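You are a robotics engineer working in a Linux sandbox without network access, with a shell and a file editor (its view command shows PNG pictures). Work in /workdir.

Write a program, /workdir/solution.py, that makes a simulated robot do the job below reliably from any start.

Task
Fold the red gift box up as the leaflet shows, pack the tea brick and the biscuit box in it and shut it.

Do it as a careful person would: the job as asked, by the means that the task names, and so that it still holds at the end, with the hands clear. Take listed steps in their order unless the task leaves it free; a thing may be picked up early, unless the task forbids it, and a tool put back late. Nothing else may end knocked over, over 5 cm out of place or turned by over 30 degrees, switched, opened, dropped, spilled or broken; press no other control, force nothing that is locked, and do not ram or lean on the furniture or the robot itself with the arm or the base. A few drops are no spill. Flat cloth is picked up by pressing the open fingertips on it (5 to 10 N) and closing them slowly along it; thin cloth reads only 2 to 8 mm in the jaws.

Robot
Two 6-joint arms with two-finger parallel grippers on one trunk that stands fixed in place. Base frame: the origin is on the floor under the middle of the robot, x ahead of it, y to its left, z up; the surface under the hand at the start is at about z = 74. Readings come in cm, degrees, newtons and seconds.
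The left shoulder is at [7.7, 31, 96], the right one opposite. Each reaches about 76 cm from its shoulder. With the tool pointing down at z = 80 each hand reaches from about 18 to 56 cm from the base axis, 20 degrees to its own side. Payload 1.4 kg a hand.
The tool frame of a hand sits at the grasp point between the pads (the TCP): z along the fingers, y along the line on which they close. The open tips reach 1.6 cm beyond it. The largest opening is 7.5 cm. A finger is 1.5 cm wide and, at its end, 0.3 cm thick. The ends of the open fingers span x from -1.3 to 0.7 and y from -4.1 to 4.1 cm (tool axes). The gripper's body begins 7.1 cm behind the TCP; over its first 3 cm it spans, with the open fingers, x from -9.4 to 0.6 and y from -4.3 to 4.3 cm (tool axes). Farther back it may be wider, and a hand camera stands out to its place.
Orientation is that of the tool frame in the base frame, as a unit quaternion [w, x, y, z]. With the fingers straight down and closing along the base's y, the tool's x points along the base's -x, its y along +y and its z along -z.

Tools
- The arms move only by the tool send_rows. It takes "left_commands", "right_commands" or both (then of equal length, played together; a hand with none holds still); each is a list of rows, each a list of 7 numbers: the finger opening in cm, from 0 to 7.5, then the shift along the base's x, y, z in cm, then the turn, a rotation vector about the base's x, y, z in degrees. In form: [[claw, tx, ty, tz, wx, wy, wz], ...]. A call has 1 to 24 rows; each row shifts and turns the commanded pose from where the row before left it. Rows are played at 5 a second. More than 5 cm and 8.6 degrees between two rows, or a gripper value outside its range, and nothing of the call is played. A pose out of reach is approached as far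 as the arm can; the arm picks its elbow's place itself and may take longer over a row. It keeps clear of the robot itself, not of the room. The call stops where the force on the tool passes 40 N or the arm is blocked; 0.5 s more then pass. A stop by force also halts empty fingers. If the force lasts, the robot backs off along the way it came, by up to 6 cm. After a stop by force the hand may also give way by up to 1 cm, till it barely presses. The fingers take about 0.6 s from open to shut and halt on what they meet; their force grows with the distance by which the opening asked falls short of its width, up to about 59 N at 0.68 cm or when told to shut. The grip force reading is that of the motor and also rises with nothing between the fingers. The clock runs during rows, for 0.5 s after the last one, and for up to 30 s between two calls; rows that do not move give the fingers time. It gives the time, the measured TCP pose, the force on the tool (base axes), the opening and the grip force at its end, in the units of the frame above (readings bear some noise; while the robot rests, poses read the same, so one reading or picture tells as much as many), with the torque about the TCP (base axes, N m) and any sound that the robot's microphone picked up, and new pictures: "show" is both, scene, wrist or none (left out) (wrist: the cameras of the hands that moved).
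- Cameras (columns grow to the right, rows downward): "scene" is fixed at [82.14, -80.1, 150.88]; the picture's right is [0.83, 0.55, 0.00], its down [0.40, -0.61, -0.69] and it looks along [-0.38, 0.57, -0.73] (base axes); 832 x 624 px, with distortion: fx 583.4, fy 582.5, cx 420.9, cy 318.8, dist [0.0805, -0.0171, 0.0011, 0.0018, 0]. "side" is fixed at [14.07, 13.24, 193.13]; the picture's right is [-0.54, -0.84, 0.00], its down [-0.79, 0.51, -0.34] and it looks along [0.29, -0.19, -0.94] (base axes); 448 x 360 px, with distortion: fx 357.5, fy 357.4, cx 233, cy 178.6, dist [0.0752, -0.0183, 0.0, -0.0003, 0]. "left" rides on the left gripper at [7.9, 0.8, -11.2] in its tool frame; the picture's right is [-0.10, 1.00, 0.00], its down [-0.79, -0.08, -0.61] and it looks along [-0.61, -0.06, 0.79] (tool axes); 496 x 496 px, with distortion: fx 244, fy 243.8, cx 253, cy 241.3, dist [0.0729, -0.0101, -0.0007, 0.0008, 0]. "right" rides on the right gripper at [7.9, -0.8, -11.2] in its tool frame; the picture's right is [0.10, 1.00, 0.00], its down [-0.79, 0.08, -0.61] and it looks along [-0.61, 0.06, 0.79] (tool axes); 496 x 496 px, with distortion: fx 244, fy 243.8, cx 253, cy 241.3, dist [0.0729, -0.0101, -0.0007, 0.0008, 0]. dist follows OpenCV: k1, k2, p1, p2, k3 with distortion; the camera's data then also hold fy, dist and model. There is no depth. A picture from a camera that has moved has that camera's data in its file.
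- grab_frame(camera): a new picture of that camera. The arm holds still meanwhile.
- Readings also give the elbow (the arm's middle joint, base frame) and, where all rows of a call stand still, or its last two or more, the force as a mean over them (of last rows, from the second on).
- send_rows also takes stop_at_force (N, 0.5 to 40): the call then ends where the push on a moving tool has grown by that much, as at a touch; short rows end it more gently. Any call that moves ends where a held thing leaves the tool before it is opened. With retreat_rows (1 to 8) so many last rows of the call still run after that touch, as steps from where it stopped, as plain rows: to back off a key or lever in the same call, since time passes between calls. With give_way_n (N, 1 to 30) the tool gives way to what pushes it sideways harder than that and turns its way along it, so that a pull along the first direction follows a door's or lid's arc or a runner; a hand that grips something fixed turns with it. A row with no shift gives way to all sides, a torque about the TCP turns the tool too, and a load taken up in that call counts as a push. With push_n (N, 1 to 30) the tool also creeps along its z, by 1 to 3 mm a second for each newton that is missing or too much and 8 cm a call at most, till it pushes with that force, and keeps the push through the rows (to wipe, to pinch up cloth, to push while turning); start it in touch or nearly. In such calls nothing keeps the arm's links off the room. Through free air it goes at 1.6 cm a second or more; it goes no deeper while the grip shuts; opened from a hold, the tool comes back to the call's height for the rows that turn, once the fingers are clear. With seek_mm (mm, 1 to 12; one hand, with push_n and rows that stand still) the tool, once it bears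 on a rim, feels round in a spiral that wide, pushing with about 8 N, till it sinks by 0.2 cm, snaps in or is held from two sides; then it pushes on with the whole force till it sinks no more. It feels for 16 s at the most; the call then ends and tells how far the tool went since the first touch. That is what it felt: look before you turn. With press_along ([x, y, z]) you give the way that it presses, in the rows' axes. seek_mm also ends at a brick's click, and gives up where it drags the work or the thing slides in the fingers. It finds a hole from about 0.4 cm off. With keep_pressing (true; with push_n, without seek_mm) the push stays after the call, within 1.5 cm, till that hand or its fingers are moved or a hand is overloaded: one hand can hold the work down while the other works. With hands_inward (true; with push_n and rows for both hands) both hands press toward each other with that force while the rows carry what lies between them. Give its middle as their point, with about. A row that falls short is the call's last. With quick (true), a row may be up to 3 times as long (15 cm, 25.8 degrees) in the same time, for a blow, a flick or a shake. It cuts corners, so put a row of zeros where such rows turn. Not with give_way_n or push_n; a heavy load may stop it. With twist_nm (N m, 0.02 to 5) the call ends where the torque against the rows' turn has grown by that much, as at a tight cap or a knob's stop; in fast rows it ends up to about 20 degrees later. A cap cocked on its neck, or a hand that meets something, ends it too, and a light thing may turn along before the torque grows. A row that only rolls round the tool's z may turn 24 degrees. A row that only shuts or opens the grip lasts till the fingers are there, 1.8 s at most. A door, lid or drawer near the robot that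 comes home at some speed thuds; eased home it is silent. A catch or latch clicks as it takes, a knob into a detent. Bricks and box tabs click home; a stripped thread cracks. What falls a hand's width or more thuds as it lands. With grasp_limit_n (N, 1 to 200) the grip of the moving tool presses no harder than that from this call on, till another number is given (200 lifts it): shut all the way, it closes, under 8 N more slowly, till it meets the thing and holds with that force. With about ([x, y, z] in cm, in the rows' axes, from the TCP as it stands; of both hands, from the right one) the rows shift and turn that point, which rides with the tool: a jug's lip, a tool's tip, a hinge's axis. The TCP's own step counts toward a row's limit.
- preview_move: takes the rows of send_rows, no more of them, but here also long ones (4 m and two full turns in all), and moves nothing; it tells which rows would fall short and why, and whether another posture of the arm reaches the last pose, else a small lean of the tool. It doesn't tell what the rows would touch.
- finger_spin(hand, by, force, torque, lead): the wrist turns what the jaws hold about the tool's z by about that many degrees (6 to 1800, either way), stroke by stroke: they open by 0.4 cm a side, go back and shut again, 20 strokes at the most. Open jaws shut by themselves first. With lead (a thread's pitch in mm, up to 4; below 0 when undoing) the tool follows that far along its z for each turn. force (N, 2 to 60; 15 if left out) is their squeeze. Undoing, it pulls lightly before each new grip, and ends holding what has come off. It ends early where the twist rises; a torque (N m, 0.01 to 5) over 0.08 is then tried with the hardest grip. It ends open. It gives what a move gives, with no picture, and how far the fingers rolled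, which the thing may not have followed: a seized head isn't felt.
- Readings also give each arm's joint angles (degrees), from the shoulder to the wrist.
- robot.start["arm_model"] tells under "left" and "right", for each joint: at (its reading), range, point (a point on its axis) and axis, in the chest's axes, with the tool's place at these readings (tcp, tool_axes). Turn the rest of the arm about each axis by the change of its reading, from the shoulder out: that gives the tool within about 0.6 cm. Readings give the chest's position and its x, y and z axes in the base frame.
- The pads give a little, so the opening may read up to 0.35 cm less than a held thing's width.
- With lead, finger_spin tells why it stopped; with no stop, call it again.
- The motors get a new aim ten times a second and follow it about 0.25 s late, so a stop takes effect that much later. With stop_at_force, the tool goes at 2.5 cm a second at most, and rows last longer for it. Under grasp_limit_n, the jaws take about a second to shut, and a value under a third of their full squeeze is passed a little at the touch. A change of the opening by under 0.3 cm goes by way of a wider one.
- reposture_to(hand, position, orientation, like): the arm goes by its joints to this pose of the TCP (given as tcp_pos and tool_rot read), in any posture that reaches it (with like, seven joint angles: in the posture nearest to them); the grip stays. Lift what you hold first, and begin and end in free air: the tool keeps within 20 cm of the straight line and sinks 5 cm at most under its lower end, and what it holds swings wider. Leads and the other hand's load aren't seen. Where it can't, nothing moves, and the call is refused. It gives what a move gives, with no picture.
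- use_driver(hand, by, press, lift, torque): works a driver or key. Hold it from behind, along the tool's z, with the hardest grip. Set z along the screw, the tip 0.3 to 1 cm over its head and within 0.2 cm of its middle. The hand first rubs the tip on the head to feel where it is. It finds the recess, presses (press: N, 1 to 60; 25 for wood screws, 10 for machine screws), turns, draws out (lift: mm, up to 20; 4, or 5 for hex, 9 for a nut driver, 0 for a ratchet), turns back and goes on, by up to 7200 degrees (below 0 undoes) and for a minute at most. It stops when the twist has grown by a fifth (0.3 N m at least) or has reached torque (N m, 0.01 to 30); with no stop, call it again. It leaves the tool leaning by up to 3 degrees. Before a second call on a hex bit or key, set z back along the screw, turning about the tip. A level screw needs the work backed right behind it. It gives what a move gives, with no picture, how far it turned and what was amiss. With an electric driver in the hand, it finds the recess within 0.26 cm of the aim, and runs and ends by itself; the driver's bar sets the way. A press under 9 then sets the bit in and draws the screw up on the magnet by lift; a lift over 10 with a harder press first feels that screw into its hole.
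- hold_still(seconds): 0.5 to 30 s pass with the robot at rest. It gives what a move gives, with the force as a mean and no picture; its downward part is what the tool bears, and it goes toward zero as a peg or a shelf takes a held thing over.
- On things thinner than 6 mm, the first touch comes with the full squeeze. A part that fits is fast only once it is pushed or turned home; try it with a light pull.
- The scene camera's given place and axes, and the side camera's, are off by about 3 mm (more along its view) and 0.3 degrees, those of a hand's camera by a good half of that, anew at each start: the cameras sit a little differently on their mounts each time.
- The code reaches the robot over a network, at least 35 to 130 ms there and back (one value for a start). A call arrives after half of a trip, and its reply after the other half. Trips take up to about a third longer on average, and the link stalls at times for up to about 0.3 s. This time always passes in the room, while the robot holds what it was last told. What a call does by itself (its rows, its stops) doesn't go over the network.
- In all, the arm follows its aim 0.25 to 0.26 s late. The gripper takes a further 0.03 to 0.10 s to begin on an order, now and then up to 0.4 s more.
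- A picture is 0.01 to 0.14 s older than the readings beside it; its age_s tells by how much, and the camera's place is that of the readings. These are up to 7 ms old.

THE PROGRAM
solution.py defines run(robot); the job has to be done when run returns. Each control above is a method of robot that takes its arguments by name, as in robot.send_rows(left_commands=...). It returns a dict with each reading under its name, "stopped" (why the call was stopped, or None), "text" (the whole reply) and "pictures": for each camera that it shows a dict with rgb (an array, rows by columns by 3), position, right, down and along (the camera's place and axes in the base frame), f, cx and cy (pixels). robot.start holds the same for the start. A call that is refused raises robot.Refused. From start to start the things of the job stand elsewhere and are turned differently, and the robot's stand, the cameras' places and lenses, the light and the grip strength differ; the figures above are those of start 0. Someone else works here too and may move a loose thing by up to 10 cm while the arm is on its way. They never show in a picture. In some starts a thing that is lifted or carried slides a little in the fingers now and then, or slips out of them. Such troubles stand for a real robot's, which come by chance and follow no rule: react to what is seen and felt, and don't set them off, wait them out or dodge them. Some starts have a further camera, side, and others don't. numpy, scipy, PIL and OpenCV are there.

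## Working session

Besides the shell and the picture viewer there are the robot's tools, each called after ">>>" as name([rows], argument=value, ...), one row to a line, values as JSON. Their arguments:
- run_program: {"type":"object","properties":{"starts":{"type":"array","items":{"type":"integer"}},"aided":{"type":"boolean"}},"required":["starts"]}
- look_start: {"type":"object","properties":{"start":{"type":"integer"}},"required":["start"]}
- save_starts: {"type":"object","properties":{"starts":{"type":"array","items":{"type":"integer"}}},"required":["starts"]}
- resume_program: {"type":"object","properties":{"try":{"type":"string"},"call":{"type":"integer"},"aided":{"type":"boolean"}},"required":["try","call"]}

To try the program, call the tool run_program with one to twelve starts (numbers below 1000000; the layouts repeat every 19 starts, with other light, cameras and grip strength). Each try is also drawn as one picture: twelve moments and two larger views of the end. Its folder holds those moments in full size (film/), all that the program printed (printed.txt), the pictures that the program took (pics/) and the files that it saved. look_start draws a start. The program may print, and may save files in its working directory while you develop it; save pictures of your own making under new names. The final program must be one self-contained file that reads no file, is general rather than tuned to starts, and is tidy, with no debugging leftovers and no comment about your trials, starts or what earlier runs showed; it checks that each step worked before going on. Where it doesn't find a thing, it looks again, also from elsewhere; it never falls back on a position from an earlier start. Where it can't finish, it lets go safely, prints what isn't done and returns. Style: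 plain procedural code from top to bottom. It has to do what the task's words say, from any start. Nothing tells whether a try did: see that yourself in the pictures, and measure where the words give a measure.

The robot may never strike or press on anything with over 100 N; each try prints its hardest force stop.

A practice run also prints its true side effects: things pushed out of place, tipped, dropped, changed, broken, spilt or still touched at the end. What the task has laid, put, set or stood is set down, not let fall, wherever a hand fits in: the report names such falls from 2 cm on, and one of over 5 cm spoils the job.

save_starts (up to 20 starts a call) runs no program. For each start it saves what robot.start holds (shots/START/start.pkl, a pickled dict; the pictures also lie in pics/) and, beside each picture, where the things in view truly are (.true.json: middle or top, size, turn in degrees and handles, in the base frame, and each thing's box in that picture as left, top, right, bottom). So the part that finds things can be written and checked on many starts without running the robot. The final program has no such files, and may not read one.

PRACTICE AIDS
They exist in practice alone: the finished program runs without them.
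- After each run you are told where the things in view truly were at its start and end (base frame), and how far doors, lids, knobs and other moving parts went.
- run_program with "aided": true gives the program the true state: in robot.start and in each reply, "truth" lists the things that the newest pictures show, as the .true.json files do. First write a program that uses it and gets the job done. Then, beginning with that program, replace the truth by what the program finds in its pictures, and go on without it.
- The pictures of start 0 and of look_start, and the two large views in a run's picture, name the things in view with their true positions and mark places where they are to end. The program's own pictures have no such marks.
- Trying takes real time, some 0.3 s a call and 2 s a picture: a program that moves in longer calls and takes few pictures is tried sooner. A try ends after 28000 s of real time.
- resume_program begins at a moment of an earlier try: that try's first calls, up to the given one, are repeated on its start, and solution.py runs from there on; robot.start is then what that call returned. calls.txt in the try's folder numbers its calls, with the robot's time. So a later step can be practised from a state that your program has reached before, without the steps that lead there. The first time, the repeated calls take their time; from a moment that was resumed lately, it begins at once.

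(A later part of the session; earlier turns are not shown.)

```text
start 63: the program ran to its end; ended at 798 s after 383 calls; force stops 0; side effects: none; picture: runs/065_start63/film.png
truly, at the start (base frame, cm): red gift box middle [40.3, -1.6, 74.1], turned -56.0 degrees; tea brick middle [39.5, 30.7, 75.0], turned 150.0 degrees; red gift box inside top [40.6, -1.4, 74.3], turned -56.0 degrees; biscuit box middle [49.9, -39.5, 74.9], turned 144.0 degrees; red gift box left wall top middle [31.0, 12.3, 74.1], turned to 0.0 degrees (shut 90.0, open 0.0); red gift box left outer wall middle [33.0, 9.3, 74.1], turned to -0.0 degrees (shut 90.0, open 0.0); red gift box left inner wall middle [29.0, 15.2, 74.1], turned to 0.0 degrees (shut 90.0, open 0.0); red gift box left front ear middle [26.1, 3.5, 74.1], turned to -0.0 degrees (shut 90.0, open 0.0); red gift box left back ear middle [41.0, 13.5, 74.1], turned to 0.0 degrees (shut 90.0, open 0.0); red gift box front wall middle [32.7, -6.7, 74.1], turned to 0.0 degrees (shut 90.0, open 0.0); red gift box back wall middle [47.9, 3.5, 74.1], turned to -0.0 degrees (shut 90.0, open 0.0); red gift box left lid wing middle [49.2, 17.8, 74.1], turned to 0.0 degrees (shut 90.0, open 0.0); red gift box lid middle [55.4, 8.5, 74.1], turned to -0.0 degrees (shut 90.0, open 0.0); red gift box right outer wall middle [47.6, -12.5, 74.1], turned to -0.0 degrees (shut 90.0, open 0.0); red gift box right front ear middle [39.6, -16.7, 74.1], turned to -0.0 degrees (shut 90.0, open 0.0); red gift box right back ear middle [54.5, -6.6, 74.1], turned to 0.0 degrees (shut 90.0, open 0.0)
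truly, at the end (base frame, cm): red gift box middle [37.5, 11.1, 74.1], turned -96.0 degrees; tea brick middle [38.4, 14.2, 75.3], turned 176.0 degrees; red gift box inside top [37.9, 11.1, 74.3], turned -96.0 degrees; biscuit box middle [37.3, 7.2, 75.2], turned 176.0 degrees; red gift box left wall top middle [38.4, 20.6, 80.7], turned to 86.6 degrees (shut 90.0, open 0.0); red gift box right wall top middle [36.6, 1.6, 80.7], turned to 82.2 degrees (shut 90.0, open 0.0); red gift box left front ear middle [35.1, 20.9, 77.3], turned to 89.5 degrees (shut 90.0, open 0.0); red gift box left outer wall middle [38.4, 20.9, 77.4], turned to 89.6 degrees (shut 90.0, open 0.0); red gift box right outer wall middle [36.5, 1.3, 77.4], turned to 89.6 degrees (shut 90.0, open 0.0); red gift box left inner wall middle [38.4, 20.2, 77.5], turned to 92.7 degrees (shut 90.0, open 0.0); red gift box right inner wall middle [36.6, 2.0, 77.5], turned to 97.1 degrees (shut 90.0, open 0.0); red gift box right front ear middle [33.2, 2.0, 77.3], turned to 89.5 degrees (shut 90.0, open 0.0); red gift box left lid wing middle [39.2, 19.4, 78.0], turned to 97.7 degrees (shut 90.0, open 0.0); red gift box right back ear middle [40.2, 1.3, 77.5], turned to 89.5 degrees (shut 90.0, open 0.0); red gift box right lid wing middle [37.6, 2.7, 78.0], turned to 97.7 degrees (shut 90.0, open 0.0); red gift box left back ear middle [42.0, 20.2, 77.5], turned to 89.5 degrees (shut 90.0, open 0.0)
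truly, parts that move: red gift box left wall top turns from 90 (shut) to 0 (open) degrees: 0 at the start, 0 to 99.4 on the way, 86.6 at the end; red gift box left outer wall turns from 90 (shut) to 0 (open) degrees: -0 at the start, -0.1 to 90.4 on the way, 89.6 at the end; red gift box left inner wall turns from 90 (shut) to 0 (open) degrees: 0 at the start, 0 to 109.3 on the way, 92.7 at the end; red gift box left front ear turns from 90 (shut) to 0 (open) degrees: -0 at the start, -27.9 to 153 on the way, 89.5 at the end; red gift box left back ear turns from 90 (shut) to 0 (open) degrees: 0 at the start, 0 to 172 on the way, 89.5 at the end; red gift box front wall turns from 90 (shut) to 0 (open) degrees: 0 at the start, 0 to 147.1 on the way, 88.6 at the end; red gift box back wall turns from 90 (shut) to 0 (open) degrees: -0 at the start, -0.5 to 92.2 on the way, 83.9 at the end; red gift box left lid wing turns from 90 (shut) to 0 (open) degrees: 0 at the start, 0 to 172 on the way, 97.7 at the end
#383 The box is folded, packed and shut.

start 64: the program ran to its end; ended at 739 s after 357 calls; force stops 0; side effects: none; picture: runs/065_start64/film.png
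truly, at the start (base frame, cm): red gift box middle [34.2, 6.2, 74.1], turned -68.0 degrees; tea brick middle [59.4, 36.2, 75.0], turned 136.0 degrees; red gift box inside top [34.6, 6.4, 74.3], turned -68.0 degrees; biscuit box middle [55.5, -12.6, 74.9], turned 76.0 degrees; red gift box left inner wall middle [26.6, 24.9, 74.1], turned to 0.0 degrees (shut 90.0, open 0.0); red gift box right inner wall middle [41.9, -12.5, 74.1], turned to 0.0 degrees (shut 90.0, open 0.0); red gift box left wall top middle [27.9, 21.7, 74.1], turned to 0.0 degrees (shut 90.0, open 0.0); red gift box right front ear middle [30.5, -8.4, 74.1], turned to -0.0 degrees (shut 90.0, open 0.0); red gift box right wall top middle [40.5, -9.2, 74.1], turned to 0.0 degrees (shut 90.0, open 0.0); red gift box left back ear middle [38.0, 20.9, 74.1], turned to 0.0 degrees (shut 90.0, open 0.0); red gift box left lid wing middle [46.9, 23.4, 74.1], turned to 0.0 degrees (shut 90.0, open 0.0); red gift box left outer wall middle [29.3, 18.3, 74.1], turned to -0.0 degrees (shut 90.0, open 0.0); red gift box right outer wall middle [39.2, -5.9, 74.1], turned to -0.0 degrees (shut 90.0, open 0.0)
truly, at the end (base frame, cm): red gift box middle [38.2, 11.6, 74.1], turned -91.0 degrees; tea brick middle [39.1, 14.5, 75.3], turned 179.0 degrees; red gift box inside top [38.6, 11.6, 74.3], turned -91.0 degrees; biscuit box middle [38.6, 7.8, 75.2], turned 0.0 degrees; red gift box left wall top middle [38.4, 21.1, 80.7], turned to 87.3 degrees (shut 90.0, open 0.0); red gift box right wall top middle [38.0, 2.0, 80.7], turned to 86.9 degrees (shut 90.0, open 0.0); red gift box left outer wall middle [38.4, 21.4, 77.4], turned to 89.6 degrees (shut 90.0, open 0.0); red gift box left front ear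 middle [35.2, 21.1, 77.3], turned to 89.5 degrees (shut 90.0, open 0.0); red gift box right outer wall middle [38.0, 1.7, 77.4], turned to 89.6 degrees (shut 90.0, open 0.0); red gift box left inner wall middle [38.4, 20.7, 77.5], turned to 92.0 degrees (shut 90.0, open 0.0); red gift box right front ear middle [34.7, 2.1, 77.3], turned to 89.5 degrees (shut 90.0, open 0.0); red gift box left lid wing middle [39.2, 19.9, 78.0], turned to 97.5 degrees (shut 90.0, open 0.0); red gift box right inner wall middle [38.0, 2.4, 77.5], turned to 92.4 degrees (shut 90.0, open 0.0); red gift box right lid wing middle [38.8, 3.2, 78.0], turned to 97.8 degrees (shut 90.0, open 0.0); red gift box left back ear middle [42.0, 21.0, 77.5], turned to 89.5 degrees (shut 90.0, open 0.0); red gift box right back ear middle [41.6, 2.0, 77.5], turned to 89.6 degrees (shut 90.0, open 0.0)
truly, parts that move: red gift box left inner wall turns from 90 (shut) to 0 (open) degrees: 0 at the start, 0 to 107.7 on the way, 92 at the end; red gift box right inner wall turns from 90 (shut) to 0 (open) degrees: 0 at the start, 0 to 109.5 on the way, 92.4 at the end; red gift box left wall top turns from 90 (shut) to 0 (open) degrees: 0 at the start, 0 to 99.5 on the way, 87.3 at the end; red gift box right front ear turns from 90 (shut) to 0 (open) degrees: -0 at the start, -27.9 to 153.1 on the way, 89.5 at the end; red gift box right wall top turns from 90 (shut) to 0 (open) degrees: 0 at the start, -0.1 to 99.4 on the way, 86.9 at the end; red gift box left back ear turns from 90 (shut) to 0 (open) degrees: 0 at the start, 0 to 170.1 on the way, 89.5 at the end; red gift box left lid wing turns from 90 (shut) to 0 (open) degrees: 0 at the start, 0 to 172 on the way, 97.5 at the end; red gift box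 left outer wall turns from 90 (shut) to 0 (open) degrees: -0 at the start, -0.1 to 90.4 on the way, 89.6 at the end
#357 The box is folded, packed and shut.

start 65: the program ran to its end; ended at 729 s after 351 calls; force stops 0; side effects: none; picture: runs/065_start65/film.png
truly, at the start (base frame, cm): red gift box middle [43.5, 3.4, 74.1], turned -102.0 degrees; tea brick middle [53.3, 38.9, 75.0], turned 52.0 degrees; red gift box inside top [43.9, 3.3, 74.3], turned -102.0 degrees; biscuit box middle [63.0, -24.3, 74.9], turned -179.0 degrees; red gift box left front ear middle [37.1, 17.1, 74.1], turned to -0.0 degrees (shut 90.0, open 0.0); red gift box left outer wall middle [46.1, 16.2, 74.1], turned to -0.0 degrees (shut 90.0, open 0.0); red gift box left wall top middle [46.9, 19.7, 74.1], turned to 0.0 degrees (shut 90.0, open 0.0); red gift box front wall middle [34.5, 5.2, 74.1], turned to 0.0 degrees (shut 90.0, open 0.0); red gift box left inner wall middle [47.6, 23.2, 74.1], turned to 0.0 degrees (shut 90.0, open 0.0); red gift box left back ear middle [54.8, 13.4, 74.1], turned to 0.0 degrees (shut 90.0, open 0.0); red gift box back wall middle [52.5, 1.5, 74.1], turned to -0.0 degrees (shut 90.0, open 0.0); red gift box right front ear middle [32.2, -6.7, 74.1], turned to -0.0 degrees (shut 90.0, open 0.0); red gift box right outer wall middle [40.8, -9.5, 74.1], turned to -0.0 degrees (shut 90.0, open 0.0); red gift box left lid wing middle [63.6, 10.6, 74.1], turned to 0.0 degrees (shut 90.0, open 0.0); red gift box right wall top middle [40.1, -13.0, 74.1], turned to 0.0 degrees (shut 90.0, open 0.0); red gift box right inner wall middle [39.4, -16.4, 74.1], turned to 0.0 degrees (shut 90.0, open 0.0)
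truly, at the end (base frame, cm): red gift box middle [37.4, 11.6, 74.1], turned -92.0 degrees; tea brick middle [38.7, 14.9, 75.3], turned -3.0 degrees; red gift box inside top [37.8, 11.6, 74.3], turned -92.0 degrees; biscuit box middle [37.7, 7.5, 75.2], turned 178.0 degrees; red gift box left wall top middle [37.7, 21.1, 80.7], turned to 87.7 degrees (shut 90.0, open 0.0); red gift box right wall top middle [37.0, 2.1, 80.7], turned to 86.1 degrees (shut 90.0, open 0.0); red gift box left front ear middle [34.4, 21.2, 77.3], turned to 89.5 degrees (shut 90.0, open 0.0); red gift box left outer wall middle [37.7, 21.4, 77.4], turned to 89.6 degrees (shut 90.0, open 0.0); red gift box left inner wall middle [37.7, 20.7, 77.5], turned to 91.7 degrees (shut 90.0, open 0.0); red gift box right outer wall middle [37.0, 1.7, 77.4], turned to 89.6 degrees (shut 90.0, open 0.0); red gift box left lid wing middle [38.3, 19.9, 78.0], turned to 97.6 degrees (shut 90.0, open 0.0); red gift box right front ear middle [33.7, 2.2, 77.3], turned to 89.5 degrees (shut 90.0, open 0.0); red gift box right inner wall middle [37.1, 2.4, 77.5], turned to 93.2 degrees (shut 90.0, open 0.0); red gift box left back ear middle [41.2, 21.0, 77.5], turned to 89.5 degrees (shut 90.0, open 0.0); red gift box right lid wing middle [37.8, 3.2, 78.0], turned to 97.6 degrees (shut 90.0, open 0.0); red gift box right back ear middle [40.6, 2.0, 77.5], turned to 89.5 degrees (shut 90.0, open 0.0)
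truly, parts that move: red gift box left front ear turns from 90 (shut) to 0 (open) degrees: -0 at the start, -27.9 to 154.4 on the way, 89.5 at the end; red gift box left outer wall turns from 90 (shut) to 0 (open) degrees: -0 at the start, -0.1 to 90.4 on the way, 89.6 at the end; red gift box left wall top turns from 90 (shut) to 0 (open) degrees: 0 at the start, 0 to 99.4 on the way, 87.7 at the end; red gift box front wall turns from 90 (shut) to 0 (open) degrees: 0 at the start, 0 to 147.1 on the way, 88.9 at the end; red gift box left inner wall turns from 90 (shut) to 0 (open) degrees: 0 at the start, -0.1 to 110.5 on the way, 91.7 at the end; red gift box left back ear turns from 90 (shut) to 0 (open) degrees: 0 at the start, 0 to 172 on the way, 89.5 at the end; red gift box back wall turns from 90 (shut) to 0 (open) degrees: -0 at the start, -1.6 to 92.3 on the way, 85.7 at the end; red gift box right front ear turns from 90 (shut) to 0 (open) degrees: -0 at the start, -27.9 to 153.3 on the way, 89.5 at the end
#351 The box is folded, packed and shut.

start 66: the program ran to its end; ended at 757 s after 366 calls; force stops 0; side effects: none; picture: runs/065_start66/film.png
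truly, at the start (base frame, cm): red gift box middle [32.7, 11.3, 74.1], turned -129.0 degrees; tea brick middle [54.2, 36.8, 75.0], turned 102.0 degrees; red gift box inside top [33.0, 11.1, 74.3], turned -129.0 degrees; biscuit box middle [33.3, -18.0, 74.9], turned -103.0 degrees; red gift box right back ear middle [32.1, -3.8, 74.1], turned to 0.0 degrees (shut 90.0, open 0.0); red gift box right wall top middle [22.2, -1.7, 74.1], turned to 0.0 degrees (shut 90.0, open 0.0); red gift box right outer wall middle [24.5, 1.1, 74.1], turned to -0.0 degrees (shut 90.0, open 0.0); red gift box right inner wall middle [20.0, -4.4, 74.1], turned to 0.0 degrees (shut 90.0, open 0.0); red gift box right lid wing middle [39.9, -8.7, 74.1], turned to 0.0 degrees (shut 90.0, open 0.0); red gift box right front ear middle [18.0, 7.5, 74.1], turned to -0.0 degrees (shut 90.0, open 0.0); red gift box back wall middle [39.8, 5.6, 74.1], turned to -0.0 degrees (shut 90.0, open 0.0); red gift box lid middle [46.8, -0.1, 74.1], turned to -0.0 degrees (shut 90.0, open 0.0); red gift box front wall middle [25.6, 17.1, 74.1], turned to 0.0 degrees (shut 90.0, open 0.0); red gift box tuck flap middle [53.5, -5.5, 74.1], turned to -0.0 degrees (shut 90.0, open 0.0); red gift box left back ear middle [47.3, 15.1, 74.1], turned to 0.0 degrees (shut 90.0, open 0.0); red gift box left outer wall middle [40.9, 21.5, 74.1], turned to -0.0 degrees (shut 90.0, open 0.0)
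truly, at the end (base frame, cm): red gift box middle [37.4, 11.7, 74.1], turned -96.0 degrees; tea brick middle [38.5, 14.8, 75.3], turned 173.0 degrees; red gift box inside top [37.8, 11.7, 74.3], turned -96.0 degrees; biscuit box middle [37.2, 7.8, 75.2], turned 174.0 degrees; red gift box left wall top middle [38.3, 21.2, 80.7], turned to 83.3 degrees (shut 90.0, open 0.0); red gift box right wall top middle [36.4, 2.2, 80.7], turned to 82.8 degrees (shut 90.0, open 0.0); red gift box left front ear middle [35.0, 21.5, 77.3], turned to 89.5 degrees (shut 90.0, open 0.0); red gift box left outer wall middle [38.3, 21.5, 77.4], turned to 89.6 degrees (shut 90.0, open 0.0); red gift box right outer wall middle [36.4, 1.9, 77.4], turned to 89.6 degrees (shut 90.0, open 0.0); red gift box left inner wall middle [38.3, 20.8, 77.5], turned to 96.1 degrees (shut 90.0, open 0.0); red gift box right inner wall middle [36.5, 2.6, 77.5], turned to 96.5 degrees (shut 90.0, open 0.0); red gift box right back ear middle [40.0, 1.9, 77.5], turned to 89.5 degrees (shut 90.0, open 0.0); red gift box left lid wing middle [39.1, 20.0, 78.0], turned to 97.4 degrees (shut 90.0, open 0.0); red gift box right front ear middle [33.1, 2.6, 77.3], turned to 89.5 degrees (shut 90.0, open 0.0); red gift box right lid wing middle [37.5, 3.3, 78.0], turned to 98.2 degrees (shut 90.0, open 0.0); red gift box left back ear middle [41.9, 20.8, 77.5], turned to 89.5 degrees (shut 90.0, open 0.0)
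truly, parts that move: red gift box right back ear turns from 90 (shut) to 0 (open) degrees: 0 at the start, -0.1 to 172 on the way, 89.5 at the end; red gift box right wall top turns from 90 (shut) to 0 (open) degrees: 0 at the start, 0 to 99.1 on the way, 82.8 at the end; red gift box right outer wall turns from 90 (shut) to 0 (open) degrees: -0 at the start, -0.1 to 91.3 on the way, 89.6 at the end; red gift box right inner wall turns from 90 (shut) to 0 (open) degrees: 0 at the start, -0.1 to 108.8 on the way, 96.5 at the end; red gift box right lid wing turns from 90 (shut) to 0 (open) degrees: 0 at the start, 0 to 172 on the way, 98.2 at the end; red gift box right front ear turns from 90 (shut) to 0 (open) degrees: -0 at the start, -22.5 to 152.4 on the way, 89.5 at the end; red gift box back wall turns from 90 (shut) to 0 (open) degrees: -0 at the start, -0.4 to 92.3 on the way, 83.7 at the end; red gift box lid turns from 90 (shut) to 0 (open) degrees: -0 at the start, -1.7 to 98.6 on the way, 98.6 at the end
#366 The box is folded, packed and shut.

start 67: the program ran to its end; ended at 137 s after 64 calls; force stops 0; side effects: none; picture: runs/065_start67/film.png
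truly, at the start (base frame, cm): red gift box middle [30.7, 0.0, 74.1], turned -64.0 degrees; tea brick middle [58.8, 24.4, 75.0], turned -6.0 degrees; red gift box inside top [31.1, 0.2, 74.3], turned -64.0 degrees; biscuit box middle [46.7, -33.5, 74.9], turned 134.0 degrees; red gift box left inner wall middle [22.0, 18.3, 74.1], turned to 0.0 degrees (shut 90.0, open 0.0); red gift box left wall top middle [23.5, 15.1, 74.1], turned to 0.0 degrees (shut 90.0, open 0.0); red gift box left back ear middle [33.6, 14.9, 74.1], turned to 0.0 degrees (shut 90.0, open 0.0); red gift box left lid wing middle [42.3, 17.9, 74.1], turned to 0.0 degrees (shut 90.0, open 0.0); red gift box right inner wall middle [39.4, -18.2, 74.1], turned to 0.0 degrees (shut 90.0, open 0.0); red gift box right front ear middle [27.8, -14.8, 74.1], turned to -0.0 degrees (shut 90.0, open 0.0); red gift box left outer wall middle [25.1, 11.8, 74.1], turned to -0.0 degrees (shut 90.0, open 0.0); red gift box right wall top middle [37.9, -15.0, 74.1], turned to 0.0 degrees (shut 90.0, open 0.0); red gift box right outer wall middle [36.4, -11.8, 74.1], turned to -0.0 degrees (shut 90.0, open 0.0)
truly, at the end (base frame, cm): red gift box middle [23.3, 11.0, 74.2], turned -69.0 degrees; tea brick middle [46.0, 47.5, 75.0], turned 0.0 degrees; red gift box inside top [23.7, 11.1, 74.3], turned -69.0 degrees; biscuit box middle [45.0, -42.2, 74.9], turned -180.0 degrees; red gift box right back ear middle [36.0, 2.8, 74.2], turned to -0.0 degrees (shut 90.0, open 0.0); red gift box left back ear middle [27.5, 25.5, 74.2], turned to 0.1 degrees (shut 90.0, open 0.0); red gift box right wall top middle [29.2, -4.6, 74.1], turned to -0.0 degrees (shut 90.0, open 0.0); red gift box right inner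 wall middle [30.4, -7.9, 74.2], turned to 0.0 degrees (shut 90.0, open 0.0); red gift box right outer wall middle [27.9, -1.3, 74.2], turned to -0.0 degrees (shut 90.0, open 0.0); red gift box left lid wing middle [36.4, 27.8, 74.2], turned to 0.0 degrees (shut 90.0, open 0.0); red gift box left outer wall middle [18.7, 23.3, 74.1], turned to -0.0 degrees (shut 90.0, open 0.0); red gift box right lid wing middle [44.3, 7.0, 74.2], turned to 0.0 degrees (shut 90.0, open 0.0); red gift box left wall top middle [17.4, 26.6, 74.2], turned to 0.0 degrees (shut 90.0, open 0.0); red gift box left inner wall middle [16.2, 29.9, 74.2], turned to 0.0 degrees (shut 90.0, open 0.0); red gift box back wall middle [31.9, 14.2, 74.2], turned to -0.0 degrees (shut 90.0, open 0.0); red gift box lid middle [40.3, 17.4, 74.2], turned to 0.0 degrees (shut 90.0, open 0.0)
truly, parts that move: red gift box left inner wall turns from 90 (shut) to 0 (open) degrees: 0 at the start, 0 to 0 on the way, 0 at the end; red gift box left wall top turns from 90 (shut) to 0 (open) degrees: 0 at the start, 0 to 0 on the way, 0 at the end; red gift box left back ear turns from 90 (shut) to 0 (open) degrees: 0 at the start, 0 to 0.1 on the way, 0.1 at the end; red gift box left lid wing turns from 90 (shut) to 0 (open) degrees: 0 at the start, -0.1 to 0 on the way, 0 at the end; red gift box right inner wall turns from 90 (shut) to 0 (open) degrees: 0 at the start, 0 to 0 on the way, 0 at the end; red gift box right front ear turns from 90 (shut) to 0 (open) degrees: -0 at the start, -0 to -0 on the way, 0 at the end; red gift box left outer wall turns from 90 (shut) to 0 (open) degrees: -0 at the start, -0 to -0 on the way, -0 at the end; red gift box right wall top turns from 90 (shut) to 0 (open) degrees: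 0 at the start, 0 to 0 on the way, -0 at the end
#62 Stopped: the blank lies out of reach. Not done: laying out the blank, folding the walls and ears, rolling the side walls, packing the goods, shutting the lid.

start 68: the program ran to its end; ended at 744 s after 357 calls; force stops 0; side effects: none; picture: runs/065_start68/film.png
truly, at the start (base frame, cm): red gift box middle [37.1, 5.5, 74.1], turned -77.0 degrees; tea brick middle [39.8, 43.6, 75.0], turned 19.0 degrees; red gift box inside top [37.5, 5.6, 74.3], turned -77.0 degrees; biscuit box middle [48.0, -23.2, 74.9], turned -136.0 degrees; red gift box right front ear middle [31.1, -8.4, 74.1], turned to -0.0 degrees (shut 90.0, open 0.0); red gift box right outer wall middle [40.1, -7.3, 74.1], turned to -0.0 degrees (shut 90.0, open 0.0); red gift box right wall top middle [40.9, -10.8, 74.1], turned to 0.0 degrees (shut 90.0, open 0.0); red gift box right inner wall middle [41.7, -14.2, 74.1], turned to 0.0 degrees (shut 90.0, open 0.0); red gift box front wall middle [28.2, 3.4, 74.1], turned to 0.0 degrees (shut 90.0, open 0.0); red gift box right back ear middle [48.7, -4.2, 74.1], turned to 0.0 degrees (shut 90.0, open 0.0); red gift box left front ear middle [25.5, 15.2, 74.1], turned to -0.0 degrees (shut 90.0, open 0.0); red gift box left outer wall middle [34.1, 18.2, 74.1], turned to -0.0 degrees (shut 90.0, open 0.0); red gift box left wall top middle [33.2, 21.7, 74.1], turned to 0.0 degrees (shut 90.0, open 0.0); red gift box left inner wall middle [32.4, 25.1, 74.1], turned to 0.0 degrees (shut 90.0, open 0.0); red gift box back wall middle [46.0, 7.6, 74.1], turned to -0.0 degrees (shut 90.0, open 0.0); red gift box left back ear middle [43.1, 19.4, 74.1], turned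 to 0.0 degrees (shut 90.0, open 0.0)
truly, at the end (base frame, cm): red gift box middle [38.0, 11.4, 74.1], turned -93.0 degrees; red gift box inside top [38.4, 11.4, 74.3], turned -93.0 degrees; biscuit box middle [38.2, 7.7, 75.2], turned 179.0 degrees; red gift box left wall top middle [38.5, 20.9, 80.7], turned to 90.1 degrees (shut 90.0, open 0.0); red gift box right wall top middle [37.5, 1.9, 80.7], turned to 85.5 degrees (shut 90.0, open 0.0); red gift box left outer wall middle [38.5, 21.3, 77.4], turned to 89.6 degrees (shut 90.0, open 0.0); red gift box right outer wall middle [37.5, 1.6, 77.4], turned to 89.6 degrees (shut 90.0, open 0.0); red gift box left inner wall middle [38.4, 20.6, 77.5], turned to 89.3 degrees (shut 90.0, open 0.0); red gift box right front ear middle [34.2, 2.1, 77.3], turned to 89.5 degrees (shut 90.0, open 0.0); red gift box left lid wing middle [39.2, 19.7, 78.0], turned to 98.0 degrees (shut 90.0, open 0.0); red gift box right inner wall middle [37.6, 2.3, 77.5], turned to 93.9 degrees (shut 90.0, open 0.0); red gift box right lid wing middle [38.4, 3.0, 78.0], turned to 98.2 degrees (shut 90.0, open 0.0); red gift box right back ear middle [41.1, 1.8, 77.5], turned to 89.5 degrees (shut 90.0, open 0.0); red gift box left back ear middle [42.0, 20.8, 77.5], turned to 89.5 degrees (shut 90.0, open 0.0); red gift box lid middle [38.8, 11.4, 80.4], turned to 97.7 degrees (shut 90.0, open 0.0); red gift box tuck flap middle [32.7, 11.7, 77.3], turned to 81.2 degrees (shut 90.0, open 0.0)
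truly, parts that move: red gift box right front ear turns from 90 (shut) to 0 (open) degrees: -0 at the start, -26.9 to 152.8 on the way, 89.5 at the end; red gift box right outer wall turns from 90 (shut) to 0 (open) degrees: -0 at the start, -0.1 to 90.8 on the way, 89.6 at the end; red gift box right wall top turns from 90 (shut) to 0 (open) degrees: 0 at the start, 0 to 99.2 on the way, 85.5 at the end; red gift box right inner wall turns from 90 (shut) to 0 (open) degrees: 0 at the start, 0 to 109.5 on the way, 93.9 at the end; red gift box front wall turns from 90 (shut) to 0 (open) degrees: 0 at the start, 0 to 146.1 on the way, 88.5 at the end; red gift box right back ear turns from 90 (shut) to 0 (open) degrees: 0 at the start, -0.2 to 172 on the way, 89.5 at the end; red gift box left front ear turns from 90 (shut) to 0 (open) degrees: -0 at the start, -26.9 to 152.9 on the way, 89.5 at the end; red gift box left outer wall turns from 90 (shut) to 0 (open) degrees: -0 at the start, -0.1 to 90.4 on the way, 89.6 at the end
#357 The box is folded, packed and shut.

start 69: the program ran to its end; ended at 757 s after 354 calls; force stops 0; side effects: none; picture: runs/065_start69/film.png
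truly, at the start (base frame, cm): red gift box middle [44.4, 0.3, 74.1], turned -83.0 degrees; tea brick middle [68.8, 19.1, 75.0], turned 165.0 degrees; red gift box inside top [44.8, 0.3, 74.3], turned -83.0 degrees; biscuit box middle [52.6, -33.0, 74.9], turned 148.0 degrees; red gift box left inner wall middle [42.0, 20.3, 74.1], turned to 0.0 degrees (shut 90.0, open 0.0); red gift box left wall top middle [42.4, 16.8, 74.1], turned to 0.0 degrees (shut 90.0, open 0.0); red gift box right inner wall middle [46.8, -19.8, 74.1], turned to 0.0 degrees (shut 90.0, open 0.0); red gift box right front ear middle [36.9, -12.8, 74.1], turned to -0.0 degrees (shut 90.0, open 0.0); red gift box left outer wall middle [42.8, 13.3, 74.1], turned to -0.0 degrees (shut 90.0, open 0.0); red gift box right wall top middle [46.4, -16.3, 74.1], turned to 0.0 degrees (shut 90.0, open 0.0); red gift box left front ear middle [34.0, 11.2, 74.1], turned to -0.0 degrees (shut 90.0, open 0.0)
truly, at the end (base frame, cm): red gift box middle [38.5, 10.8, 74.1], turned -93.0 degrees; tea brick middle [39.6, 14.0, 75.3], turned 176.0 degrees; red gift box inside top [38.9, 10.8, 74.3], turned -93.0 degrees; biscuit box middle [38.7, 7.4, 75.2], turned 177.0 degrees; red gift box right wall top middle [38.0, 1.3, 80.7], turned to 83.0 degrees (shut 90.0, open 0.0); red gift box left wall top middle [39.0, 20.3, 80.7], turned to 87.4 degrees (shut 90.0, open 0.0); red gift box left front ear middle [35.7, 20.5, 77.3], turned to 89.5 degrees (shut 90.0, open 0.0); red gift box right outer wall middle [37.9, 1.0, 77.4], turned to 89.6 degrees (shut 90.0, open 0.0); red gift box left outer wall middle [39.0, 20.7, 77.4], turned to 89.6 degrees (shut 90.0, open 0.0); red gift box right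 front ear middle [34.6, 1.5, 77.3], turned to 89.5 degrees (shut 90.0, open 0.0); red gift box right inner wall middle [38.0, 1.7, 77.5], turned to 96.3 degrees (shut 90.0, open 0.0); red gift box left inner wall middle [39.0, 19.9, 77.5], turned to 92.0 degrees (shut 90.0, open 0.0); red gift box right lid wing middle [38.9, 2.4, 78.0], turned to 97.8 degrees (shut 90.0, open 0.0); red gift box right back ear middle [41.6, 1.1, 77.5], turned to 89.5 degrees (shut 90.0, open 0.0); red gift box left lid wing middle [39.8, 19.1, 78.0], turned to 98.2 degrees (shut 90.0, open 0.0); red gift box left back ear middle [42.6, 20.1, 77.5], turned to 89.5 degrees (shut 90.0, open 0.0)
truly, parts that move: red gift box left inner wall turns from 90 (shut) to 0 (open) degrees: 0 at the start, 0 to 109.6 on the way, 92 at the end; red gift box left wall top turns from 90 (shut) to 0 (open) degrees: 0 at the start, 0 to 92.7 on the way, 87.4 at the end; red gift box right inner wall turns from 90 (shut) to 0 (open) degrees: 0 at the start, 0 to 101.7 on the way, 96.3 at the end; red gift box right front ear turns from 90 (shut) to 0 (open) degrees: -0 at the start, -13 to 152.3 on the way, 89.5 at the end; red gift box left outer wall turns from 90 (shut) to 0 (open) degrees: -0 at the start, -0.1 to 90.4 on the way, 89.6 at the end; red gift box right wall top turns from 90 (shut) to 0 (open) degrees: 0 at the start, 0 to 93.7 on the way, 83 at the end; red gift box left front ear turns from 90 (shut) to 0 (open) degrees: -0 at the start, -13 to 152 on the way, 89.5 at the end; red gift box right outer wall turns from 90 (shut) to 0 (open) degrees: -0 at the start, -0.1 to 92.5 on the way, 89.6 at the end
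#354 The box is folded, packed and shut.

start 75: the program ran to its end; ended at 726 s after 344 calls; force stops 0; side effects: none; picture: runs/065_start75/film.png
truly, at the start (base frame, cm): red gift box middle [39.9, -1.8, 74.1], turned -92.0 degrees; tea brick middle [61.8, 20.9, 75.0], turned 143.0 degrees; red gift box inside top [40.3, -1.8, 74.3], turned -92.0 degrees; biscuit box middle [39.8, -35.1, 74.9], turned -59.0 degrees; red gift box right wall top middle [39.5, -18.5, 74.1], turned to 0.0 degrees (shut 90.0, open 0.0); red gift box right outer wall middle [39.6, -14.9, 74.1], turned to -0.0 degrees (shut 90.0, open 0.0); red gift box right inner wall middle [39.4, -22.0, 74.1], turned to 0.0 degrees (shut 90.0, open 0.0); red gift box right front ear middle [30.6, -13.7, 74.1], turned to -0.0 degrees (shut 90.0, open 0.0); red gift box right back ear middle [48.6, -14.2, 74.1], turned to 0.0 degrees (shut 90.0, open 0.0); red gift box front wall middle [30.8, -1.6, 74.1], turned to 0.0 degrees (shut 90.0, open 0.0); red gift box back wall middle [49.1, -2.1, 74.1], turned to -0.0 degrees (shut 90.0, open 0.0); red gift box right lid wing middle [57.8, -13.4, 74.1], turned to 0.0 degrees (shut 90.0, open 0.0); red gift box lid middle [58.1, -2.3, 74.1], turned to -0.0 degrees (shut 90.0, open 0.0); red gift box left front ear middle [31.3, 10.5, 74.1], turned to -0.0 degrees (shut 90.0, open 0.0); red gift box left outer wall middle [40.3, 11.3, 74.1], turned to -0.0 degrees (shut 90.0, open 0.0); red gift box left inner wall middle [40.5, 18.4, 74.1], turned to 0.0 degrees (shut 90.0, open 0.0)
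truly, at the end (base frame, cm): red gift box middle [38.8, 11.8, 74.1], turned -94.0 degrees; tea brick middle [39.2, 14.8, 75.3], turned 177.0 degrees; red gift box inside top [39.2, 11.8, 74.3], turned -94.0 degrees; biscuit box middle [38.9, 8.1, 75.2], turned -2.0 degrees; red gift box left wall top middle [39.4, 21.3, 80.7], turned to 87.7 degrees (shut 90.0, open 0.0); red gift box right wall top middle [38.1, 2.3, 80.6], turned to 91.9 degrees (shut 90.0, open 0.0); red gift box left front ear middle [36.1, 21.5, 77.3], turned to 89.5 degrees (shut 90.0, open 0.0); red gift box left outer wall middle [39.4, 21.7, 77.4], turned to 89.6 degrees (shut 90.0, open 0.0); red gift box right outer wall middle [38.1, 2.0, 77.4], turned to 89.6 degrees (shut 90.0, open 0.0); red gift box left inner wall middle [39.3, 20.9, 77.5], turned to 91.7 degrees (shut 90.0, open 0.0); red gift box right front ear middle [34.9, 2.5, 77.3], turned to 89.5 degrees (shut 90.0, open 0.0); red gift box left lid wing middle [40.1, 20.1, 78.0], turned to 97.3 degrees (shut 90.0, open 0.0); red gift box right inner wall middle [38.2, 2.7, 77.4], turned to 87.5 degrees (shut 90.0, open 0.0); red gift box right lid wing middle [39.0, 3.4, 78.0], turned to 97.6 degrees (shut 90.0, open 0.0); red gift box left back ear middle [42.9, 21.1, 77.5], turned to 89.5 degrees (shut 90.0, open 0.0); red gift box lid middle [39.5, 11.8, 80.4], turned to 97.6 degrees (shut 90.0, open 0.0)
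truly, parts that move: red gift box right wall top turns from 90 (shut) to 0 (open) degrees: 0 at the start, 0 to 99.3 on the way, 91.9 at the end; red gift box right outer wall turns from 90 (shut) to 0 (open) degrees: -0 at the start, -0.1 to 90.7 on the way, 89.6 at the end; red gift box right inner wall turns from 90 (shut) to 0 (open) degrees: 0 at the start, 0 to 103.6 on the way, 87.5 at the end; red gift box right front ear turns from 90 (shut) to 0 (open) degrees: -0 at the start, -27.9 to 153.6 on the way, 89.5 at the end; red gift box right back ear turns from 90 (shut) to 0 (open) degrees: 0 at the start, -0.1 to 172 on the way, 89.5 at the end; red gift box front wall turns from 90 (shut) to 0 (open) degrees: 0 at the start, 0 to 146.9 on the way, 89.7 at the end; red gift box back wall turns from 90 (shut) to 0 (open) degrees: -0 at the start, -0 to 92.3 on the way, 84.7 at the end; red gift box right lid wing turns from 90 (shut) to 0 (open) degrees: 0 at the start, 0 to 172 on the way, 97.6 at the end
#344 The box is folded, packed and shut.

start 76: the program ran to its end; ended at 780 s after 381 calls; force stops 0; side effects: none; picture: runs/065_start76/film.png
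truly, at the start (base frame, cm): red gift box middle [35.6, -2.2, 74.1], turned -118.0 degrees; tea brick middle [66.3, 18.3, 75.0], turned -11.0 degrees; red gift box inside top [35.9, -2.4, 74.3], turned -118.0 degrees; biscuit box middle [54.4, -39.0, 74.9], turned 98.0 degrees; red gift box left front ear middle [33.4, 12.8, 74.1], turned to -0.0 degrees (shut 90.0, open 0.0); red gift box left inner wall middle [45.2, 15.6, 74.1], turned to 0.0 degrees (shut 90.0, open 0.0); red gift box right inner wall middle [26.0, -20.0, 74.1], turned to 0.0 degrees (shut 90.0, open 0.0); red gift box left wall top middle [43.5, 12.5, 74.1], turned to 0.0 degrees (shut 90.0, open 0.0); red gift box right lid wing middle [46.4, -20.6, 74.1], turned to 0.0 degrees (shut 90.0, open 0.0); red gift box left outer wall middle [41.8, 9.4, 74.1], turned to -0.0 degrees (shut 90.0, open 0.0); red gift box right wall top middle [27.7, -16.9, 74.1], turned to 0.0 degrees (shut 90.0, open 0.0); red gift box right back ear middle [37.8, -17.1, 74.1], turned to 0.0 degrees (shut 90.0, open 0.0)
truly, at the end (base frame, cm): red gift box middle [37.0, 10.9, 74.1], turned -95.0 degrees; tea brick middle [38.4, 14.0, 75.3], turned -5.0 degrees; red gift box inside top [37.4, 10.9, 74.3], turned -95.0 degrees; biscuit box middle [37.2, 7.3, 75.2], turned 175.0 degrees; red gift box left wall top middle [37.9, 20.4, 80.6], turned to 91.5 degrees (shut 90.0, open 0.0); red gift box right wall top middle [36.2, 1.5, 80.7], turned to 83.6 degrees (shut 90.0, open 0.0); red gift box left front ear middle [34.5, 20.7, 77.4], turned to 89.5 degrees (shut 90.0, open 0.0); red gift box left outer wall middle [37.9, 20.8, 77.4], turned to 89.5 degrees (shut 90.0, open 0.0); red gift box right outer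 wall middle [36.1, 1.1, 77.4], turned to 89.6 degrees (shut 90.0, open 0.0); red gift box left inner wall middle [37.8, 20.0, 77.4], turned to 87.9 degrees (shut 90.0, open 0.0); red gift box left lid wing middle [38.5, 19.2, 78.0], turned to 97.4 degrees (shut 90.0, open 0.0); red gift box right inner wall middle [36.2, 1.8, 77.5], turned to 95.7 degrees (shut 90.0, open 0.0); red gift box right front ear middle [32.8, 1.8, 77.4], turned to 89.5 degrees (shut 90.0, open 0.0); red gift box right lid wing middle [37.0, 2.5, 78.0], turned to 97.5 degrees (shut 90.0, open 0.0); red gift box right back ear middle [39.7, 1.2, 77.5], turned to 89.5 degrees (shut 90.0, open 0.0); red gift box left back ear middle [41.4, 20.1, 77.5], turned to 89.5 degrees (shut 90.0, open 0.0)
truly, parts that move: red gift box left front ear turns from 90 (shut) to 0 (open) degrees: -0 at the start, -29 to 152.8 on the way, 89.5 at the end; red gift box left inner wall turns from 90 (shut) to 0 (open) degrees: 0 at the start, 0 to 110 on the way, 87.9 at the end; red gift box right inner wall turns from 90 (shut) to 0 (open) degrees: 0 at the start, 0 to 110.5 on the way, 95.7 at the end; red gift box left wall top turns from 90 (shut) to 0 (open) degrees: 0 at the start, 0 to 98.9 on the way, 91.5 at the end; red gift box right lid wing turns from 90 (shut) to 0 (open) degrees: 0 at the start, 0 to 172 on the way, 97.5 at the end; red gift box left outer wall turns from 90 (shut) to 0 (open) degrees: -0 at the start, -0.1 to 90.4 on the way, 89.5 at the end; red gift box right wall top turns from 90 (shut) to 0 (open) degrees: 0 at the start, 0 to 98.7 on the way, 83.6 at the end; red gift box right back ear turns from 90 (shut) to 0 (open) degrees: 0 at the start, 0 to 172 on the way, 89.5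 at the end
#381 The box is folded, packed and shut.
```

```bash
cd /workdir && for s in 60 61 62; do echo "--- $s"; awk '/== pack tea/{p=1} /== crease_wing/{p=0} p' runs/065_start$s/log.txt | sed -E 's/ F [0-9]+\/.*//' | cut -c1-150; done; echo; cut -c1-150 runs/065_start67/log.txt | tail -32
```

```text
--- 60
== pack tea brick #262 t=552
#263 tea brick 0.91 [47.6 47.4  0.5] [0.4 0.7 0.5]
 #265 l [ 8.  37.4  0.9] [-0.1 -0.1 -0.2] [0. 0. 0.] F [-1.  1.  1.] g7.49 F=86 B=88
 #267 l [ 8.  37.4  2.4] [-0.8 -0.2 -0.8] [0. 0. 0.] F [ 0.  0. -4.] g5.13 F=86
#269 look 0.94 [38.4 10.3 -2.1] ([38.0, 10.0], -2.0, 0)
   in hand 0.3 -0.1 -0.0 0.5 71.8 F=86 B=88 
   ! heard thud
tea brick (array([-0.43,  2.61,  1.3 ]), -2.0, 0)
tea brick: test: dropped
#273 tea brick 0.51 [41.7 13.1 -1.9] [3.6 0.2 0.1]
#274 tea brick 0.55 [40.5 13.2 -3.2] [ 2.3  0.3 -1.2]
 #276 l [1.9 2.9 0.9] [-0.3  0.1 -0.1] [0. 0. 0.] F [0. 0. 2.] g7.51 B=87 F=86
 #278 l [1.9 2.9 2.4] [-0.3 -0.  -0.2] [0. 0. 0.] F [ 0.  0. -3.] g5.13 B=87 F=86
#280 look 0.94 [38.5 10.3 -2.6] ([38.1, 10.0], -3.0, 0)
   in hand -1.1 -0.0 -0.0 -0.2 55.3 F=86 B=87 
 #282 l [1.7 3.  5. ] [-0.7  0.3 -0.6] [0. 0. 0.] F [-0. -1.  0.] g5.13 B=87 F=86
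 #285 l [1.  3.  1.2] [-0.9  0.5 -0.5] [ 0.  0. -2.] F [-0. -0.  2.] g5.13 F=86 B=87
#288 look 0.75 [38.3 10.3 -1.8] ([37.9, 10.0], -2.0, 0)
tea brick (array([-1.38,  2.94,  1.3 ]), -2.0, 0)
== pack biscuit box #288 t=595
#289 biscuit box 0.88 [ 44.9 -42.7  -0.4] [0.4 0.3 0.6]
 #291 r [  8.3 -52.7   0.9] [-0.5 -0.4 -0.5] [0. 0. 0.] F [-0. -0.  1.] g7.45 F=86 B=87
 #293 r [  8.3 -52.7   2.4] [-0.5 -0.2 -0.6] [0. 0. 0.] F [-1. -1. -4.] g4.64 F=86 B=87
#295 look 0.90 [38.2 10.3 -2.4] ([37.9, 10.0], -2.0, 0)
   in hand 1.0 0.1 -0.2 1.9 73.5 F=86 B=87 
 #297 r [-0.5 -3.3  5.2] [-0.6 -0.5 -0.7] [0. 0. 0.] F [-1.  0.  1.] g4.64 F=86 B=87
 #300 r [ 0.4 -3.4  1.4] [-0.5 -0.3 -0. ] [ 0.  0. -2.] F [-3. -1.  6.] g4.64 F=86 B=87
#303 look 0.73 [38.3 10.4 -1.7] ([38.1, 10.0], -2.0, 0)
biscuit box (array([ 0.19, -4.08,  1.2 ]), 179.0, 0)
--- 61
== pack tea brick #290 t=593
#291 tea brick 0.87 [45.4 47.3  0.2] [ 0.4 -0.   0.2]
 #293 l [ 7.7 37.1  0.9] [-0.3  0.1 -0.2] [0. 0. 0.] F [-0. -0.  0.] g7.49 F=84
 #295 l [ 7.7 37.2  2.4] [-0.7 -0.1 -0.7] [0. 0. 0.] F [ 2.  0. -3.] g5.16 F=84
#297 look 0.91 [38.6  9.9  1.6] ([38.0, 10.2], 1.0, 0)
   in hand 0.5 0.0 -0.0 0.4 68.4 F=84 B=84 
 #299 l [0.1 2.8 5. ] [-0.7  0.3 -0.5] [0. 0. 0.] F [-0. -0.  1.] g5.16 F=84 B=84
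 #302 l [1.1 3.  1.2] [-0.6  0.3 -0.2] [ 0.  0. -2.] F [-2.  1.  4.] g5.16 F=84 B=84
#305 look 0.77 [38.5 10.   1.2] ([38.0, 10.2], 1.0, 0)
tea brick (array([0.4, 3.4, 1.3]), -179.0, 0)
== pack biscuit box #305 t=620
#306 biscuit box 0.88 [ 45.  -42.9  -0.6] [ 0.6 -0.2  0.4]
 #308 r [  5.5 -53.1   0.9] [-0.5 -0.1 -0.4] [0. 0. 0.] F [ 0. -1.  0.] g7.45 F=84 B=84
 #310 r [  5.5 -53.    2.4] [-0.3 -0.2 -0.4] [0. 0. 0.] F [-1.  0. -3.] g4.60 F=84 B=84
#312 look 0.85 [38.4 10.   1.4] ([38.0, 10.2], 1.0, 0)
   in hand 0.9 0.1 0.0 -0.9 81.5 F=84 B=84 
   ! heard thud
biscuit box (array([-0.1 , -3.25,  1.2 ]), 1.0, 0)
biscuit box: test: dropped
#316 biscuit box 0.51 [39.   6.6  1.7] [ 0.6 -0.2  0.7]
 #318 r [ 0.5 -3.4  0.9] [-0.1  0.5  1.5] [0. 0. 0.] F [-3. -1.  8.] g7.45 F=84 B=84
 #320 r [ 0.5 -3.4  2.4] [-0.4  0.  -0.4] [0. 0. 0.] F [ 3.  4. -3.] g4.62 F=84 B=84
#322 look 0.88 [38.5 10.1  1.3] ([38.1, 10.2], 1.0, 0)
   in hand 0.1 0.1 -0.6 1.6 52.7 F=84 B=84 
 #324 r [ 0.1 -3.3  5.6] [-0.4 -0.4 -0.6] [0. 0. 0.] F [-1. -1.  1.] g4.62 F=84 B=84
 #327 r [ 0.6 -3.4  1.8] [-0.2 -0.2 -0.1] [ 0.  0. -2.] F [-2. -1.  5.] g4.62 F=84 B=84
#330 look 0.74 [38.6 10.1  1.2] ([38.1, 10.3], 2.0, 0)
biscuit box (array([ 0.  , -3.42,  1.2 ]), 1.0, 0)
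--- 62
== pack tea brick #250 t=516
#251 tea brick 0.72 [51.  48.8  0.7] [0.5 0.5 0.7]
#252 tea brick 0.82 [53.  49.3  0.6] [ 0.5  0.4 -0.4]
 #254 l [12.9 39.3  0.9] [-0.  -0.1 -0.2] [0. 0. 0.] F [-1.  1.  1.] g7.46 F=86 B=88
 #256 l [12.9 39.2  2.4] [-0.7 -0.3 -1.2] [0. 0. 0.] F [ 1.  1. -3.] g5.15 F=86 B=88
#258 look 0.91 [38.5 10.5 -2.5] ([37.9, 10.2], -2.0, 0)
   in hand 0.2 -0.1 -0.1 0.4 63.0 F=86 B=88 
tea brick: test: take it back
   round tea brick 93.9 46.0 48.5 0.0 F=86 B=88 
#267 tea brick 0.84 [46.  47.3 -0.4] [ 0.5  0.5 -0.4]
 #269 l [ 5.9 37.1  0.9] [ 0.  -0.1 -0.2] [0. 0. 0.] F [0. 2. 1.] g7.49 B=88 F=86
 #271 l [ 5.9 37.   2.4] [-0.5 -0.4 -0.7] [0. 0. 0.] F [-0. -0. -3.] g5.15 B=88 F=86
#273 look 0.00 [38.5 10.5 -2.5] ([40.0, 0.7], -3.0, 0)
   in hand 0.9 -0.0 0.2 0.8 43.0 F=86 B=88 
 #275 l [-0.4  2.9  4.7] [ 2.5 -0.8  2.1] [0. 0. 0.] F [-1.  2. 11.] g5.08 F=86 B=88
 #277 l [0.2 3.  4.8] [-0.3  0.1 -0.4] [0. 0. 0.] F [ 0. -0.  1.] g5.08 F=86 B=88
tea brick: stopped in row 3 (left hand): the held thing left the tool; the commanded pose is now the measured one
#281 tea brick 0.87 [38.5 14.4 -1.7] [0.5 0.3 0.3]
 #283 l [-0.1  3.9  0.9] [0.1 0.1 0.2] [0. 0. 0.] F [-0. -0.  1.] g7.52 F=86 B=88
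 #285 l [-0.1  3.9  2.4] [-0.1  0.2  0. ] [0. 0. 0.] F [-1.  0. -2.] g5.10 F=86 B=88
#287 look 0.00 [38.5 10.5 -2.5] ([41.0, -2.4], 2.0, 0)
   in hand 0.1 -0.1 -0.3 1.1 69.4 F=86 B=88 
 #289 l [0.3 3.  5.3] [-0.2  0.2  0. ] [0. 0. 0.] F [0. 1. 2.] g5.10 F=86 B=88
 #292 l [0.7 3.  1.5] [-0.7  0.3 -0.3] [ 0.  0. -2.] F [-2. -1.  3.] g5.10 F=86 B=88
#295 look 0.17 [41.3  9.8 -0.2] ([41.0, -2.4], 2.0, 0)
#295 look 0.92 [41.5 -2.2  1.5] ([41.0, -2.4], 2.0, 0)
tea brick (array([-2.89, 15.71,  1.  ]), 177.0, 0)
== pack biscuit box #295 t=594
#296 biscuit box 0.84 [ 45.3 -43.    0.2] [0.3 0.1 0.2]
 #298 r [  2.7 -40.8   0.9] [-0.3 -0.1 -0.2] [0. 0. 0.] F [1. 0. 0.] g7.50 
 #300 r [  2.7 -40.8   2.4] [-0.4  0.1 -0.4] [0. 0. 0.] F [ 1. -1. -4.] g4.53 
#302 look 0.93 [41.5 -2.2  1.4] ([41.0, -2.4], 2.0, 0)
   in hand 0.7 0.0 -0.2 -0.3 79.1 F=86 B=88 
 #304 r [-0.4 -3.3  5.2] [-0.3 -0.2 -0.4] [0. 0. 0.] F [ 0. -0.  1.] g4.53 F=86 B=88
 #307 r [ 0.6 -3.4  1.4] [-0.5 -0.3 -0.3] [ 0.  0. -2.] F [-1.  1.  4.] g4.53 F=86 B=88
#310 look 0.94 [41.8 -2.2  2.1] ([41.3, -2.4], 2.0, 0)
biscuit box (array([-0.19, -3.87,  1.2 ]), 2.0, 0)

== pry inner #33 t=76
   ends 8.3 15.0 12.0 11.0  
#34 look 0.90 [30.8 -0.4 25.6] ([30.7, 0.0], 26.0, 0) 
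   shares 87.9 97.3 87.0  
   span -4.6 0.2 -0.0  
#40 look 0.90 [28.3  3.9 25.3] ([28.3, 4.3], 25.0, 0) 
   shares 83.8 97.6 97.1  
   ends 8.3 15.0 11.0 10.0  
#41 look 0.86 [28.3  3.9 25.3] ([28.3, 4.3], 25.0, 0) 
   shares 81.4 95.7 87.0  
   span -4.2 0.1 -0.0  
#47 look 0.06 [27.5  8.2 11.7] ([25.7, 8.1], 24.0, 0) 
   shares 6.6 5.0 4.3  
   round blank 77.7 26.0 7.5 24.0  
#48 look 0.96 [25.8  7.7 23.9] ([25.7, 8.1], 24.0, 0) 
   ends 8.3 15.0 11.0 10.0  
#49 look 0.82 [25.7  7.7 23.9] ([25.7, 8.1], 24.0, 0) 
   shares 77.2 92.2 84.3  
   left hand out of reach, approached as far as the arm canrow 4 (row 4: the arm would meet the robot's body; short by 0.4 cm and 0.0 degrees)  
   span -4.2 0.6 -0.0  
#55 look 0.08 [24.6  9.7 11.9] ([24.0, 9.7], 20.0, 0) 
   shares 4.6 14.9 10.2  
   round blank 74.8 24.0 9.0 20.0  
#56 look 0.95 [24.   9.3 20. ] ([24.0, 9.7], 20.0, 0) 
   ends 8.3 15.0 10.0 9.0  
#57 look 0.82 [24.   9.3 20.1] ([24.0, 9.7], 20.0, 0) 
   shares 74.5 93.1 86.6  
   left hand out of reach, approached as far as the arm canrow 3 (row 3: the arm would meet the robot's body; short by 0.3 cm and 0.0 degrees)  
#62 look 0.84 [23.3 10.6 20.7] ([23.3, 11.0], 21.0, 0) 
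   shares 75.1 96.6 90.6  
   ends 8.3 15.0 0.0 9.0  
Stopped: the blank lies out of reach. Not done: laying out the blank, folding the walls and ears, rolling the side walls, packing the goods, shutting 
```

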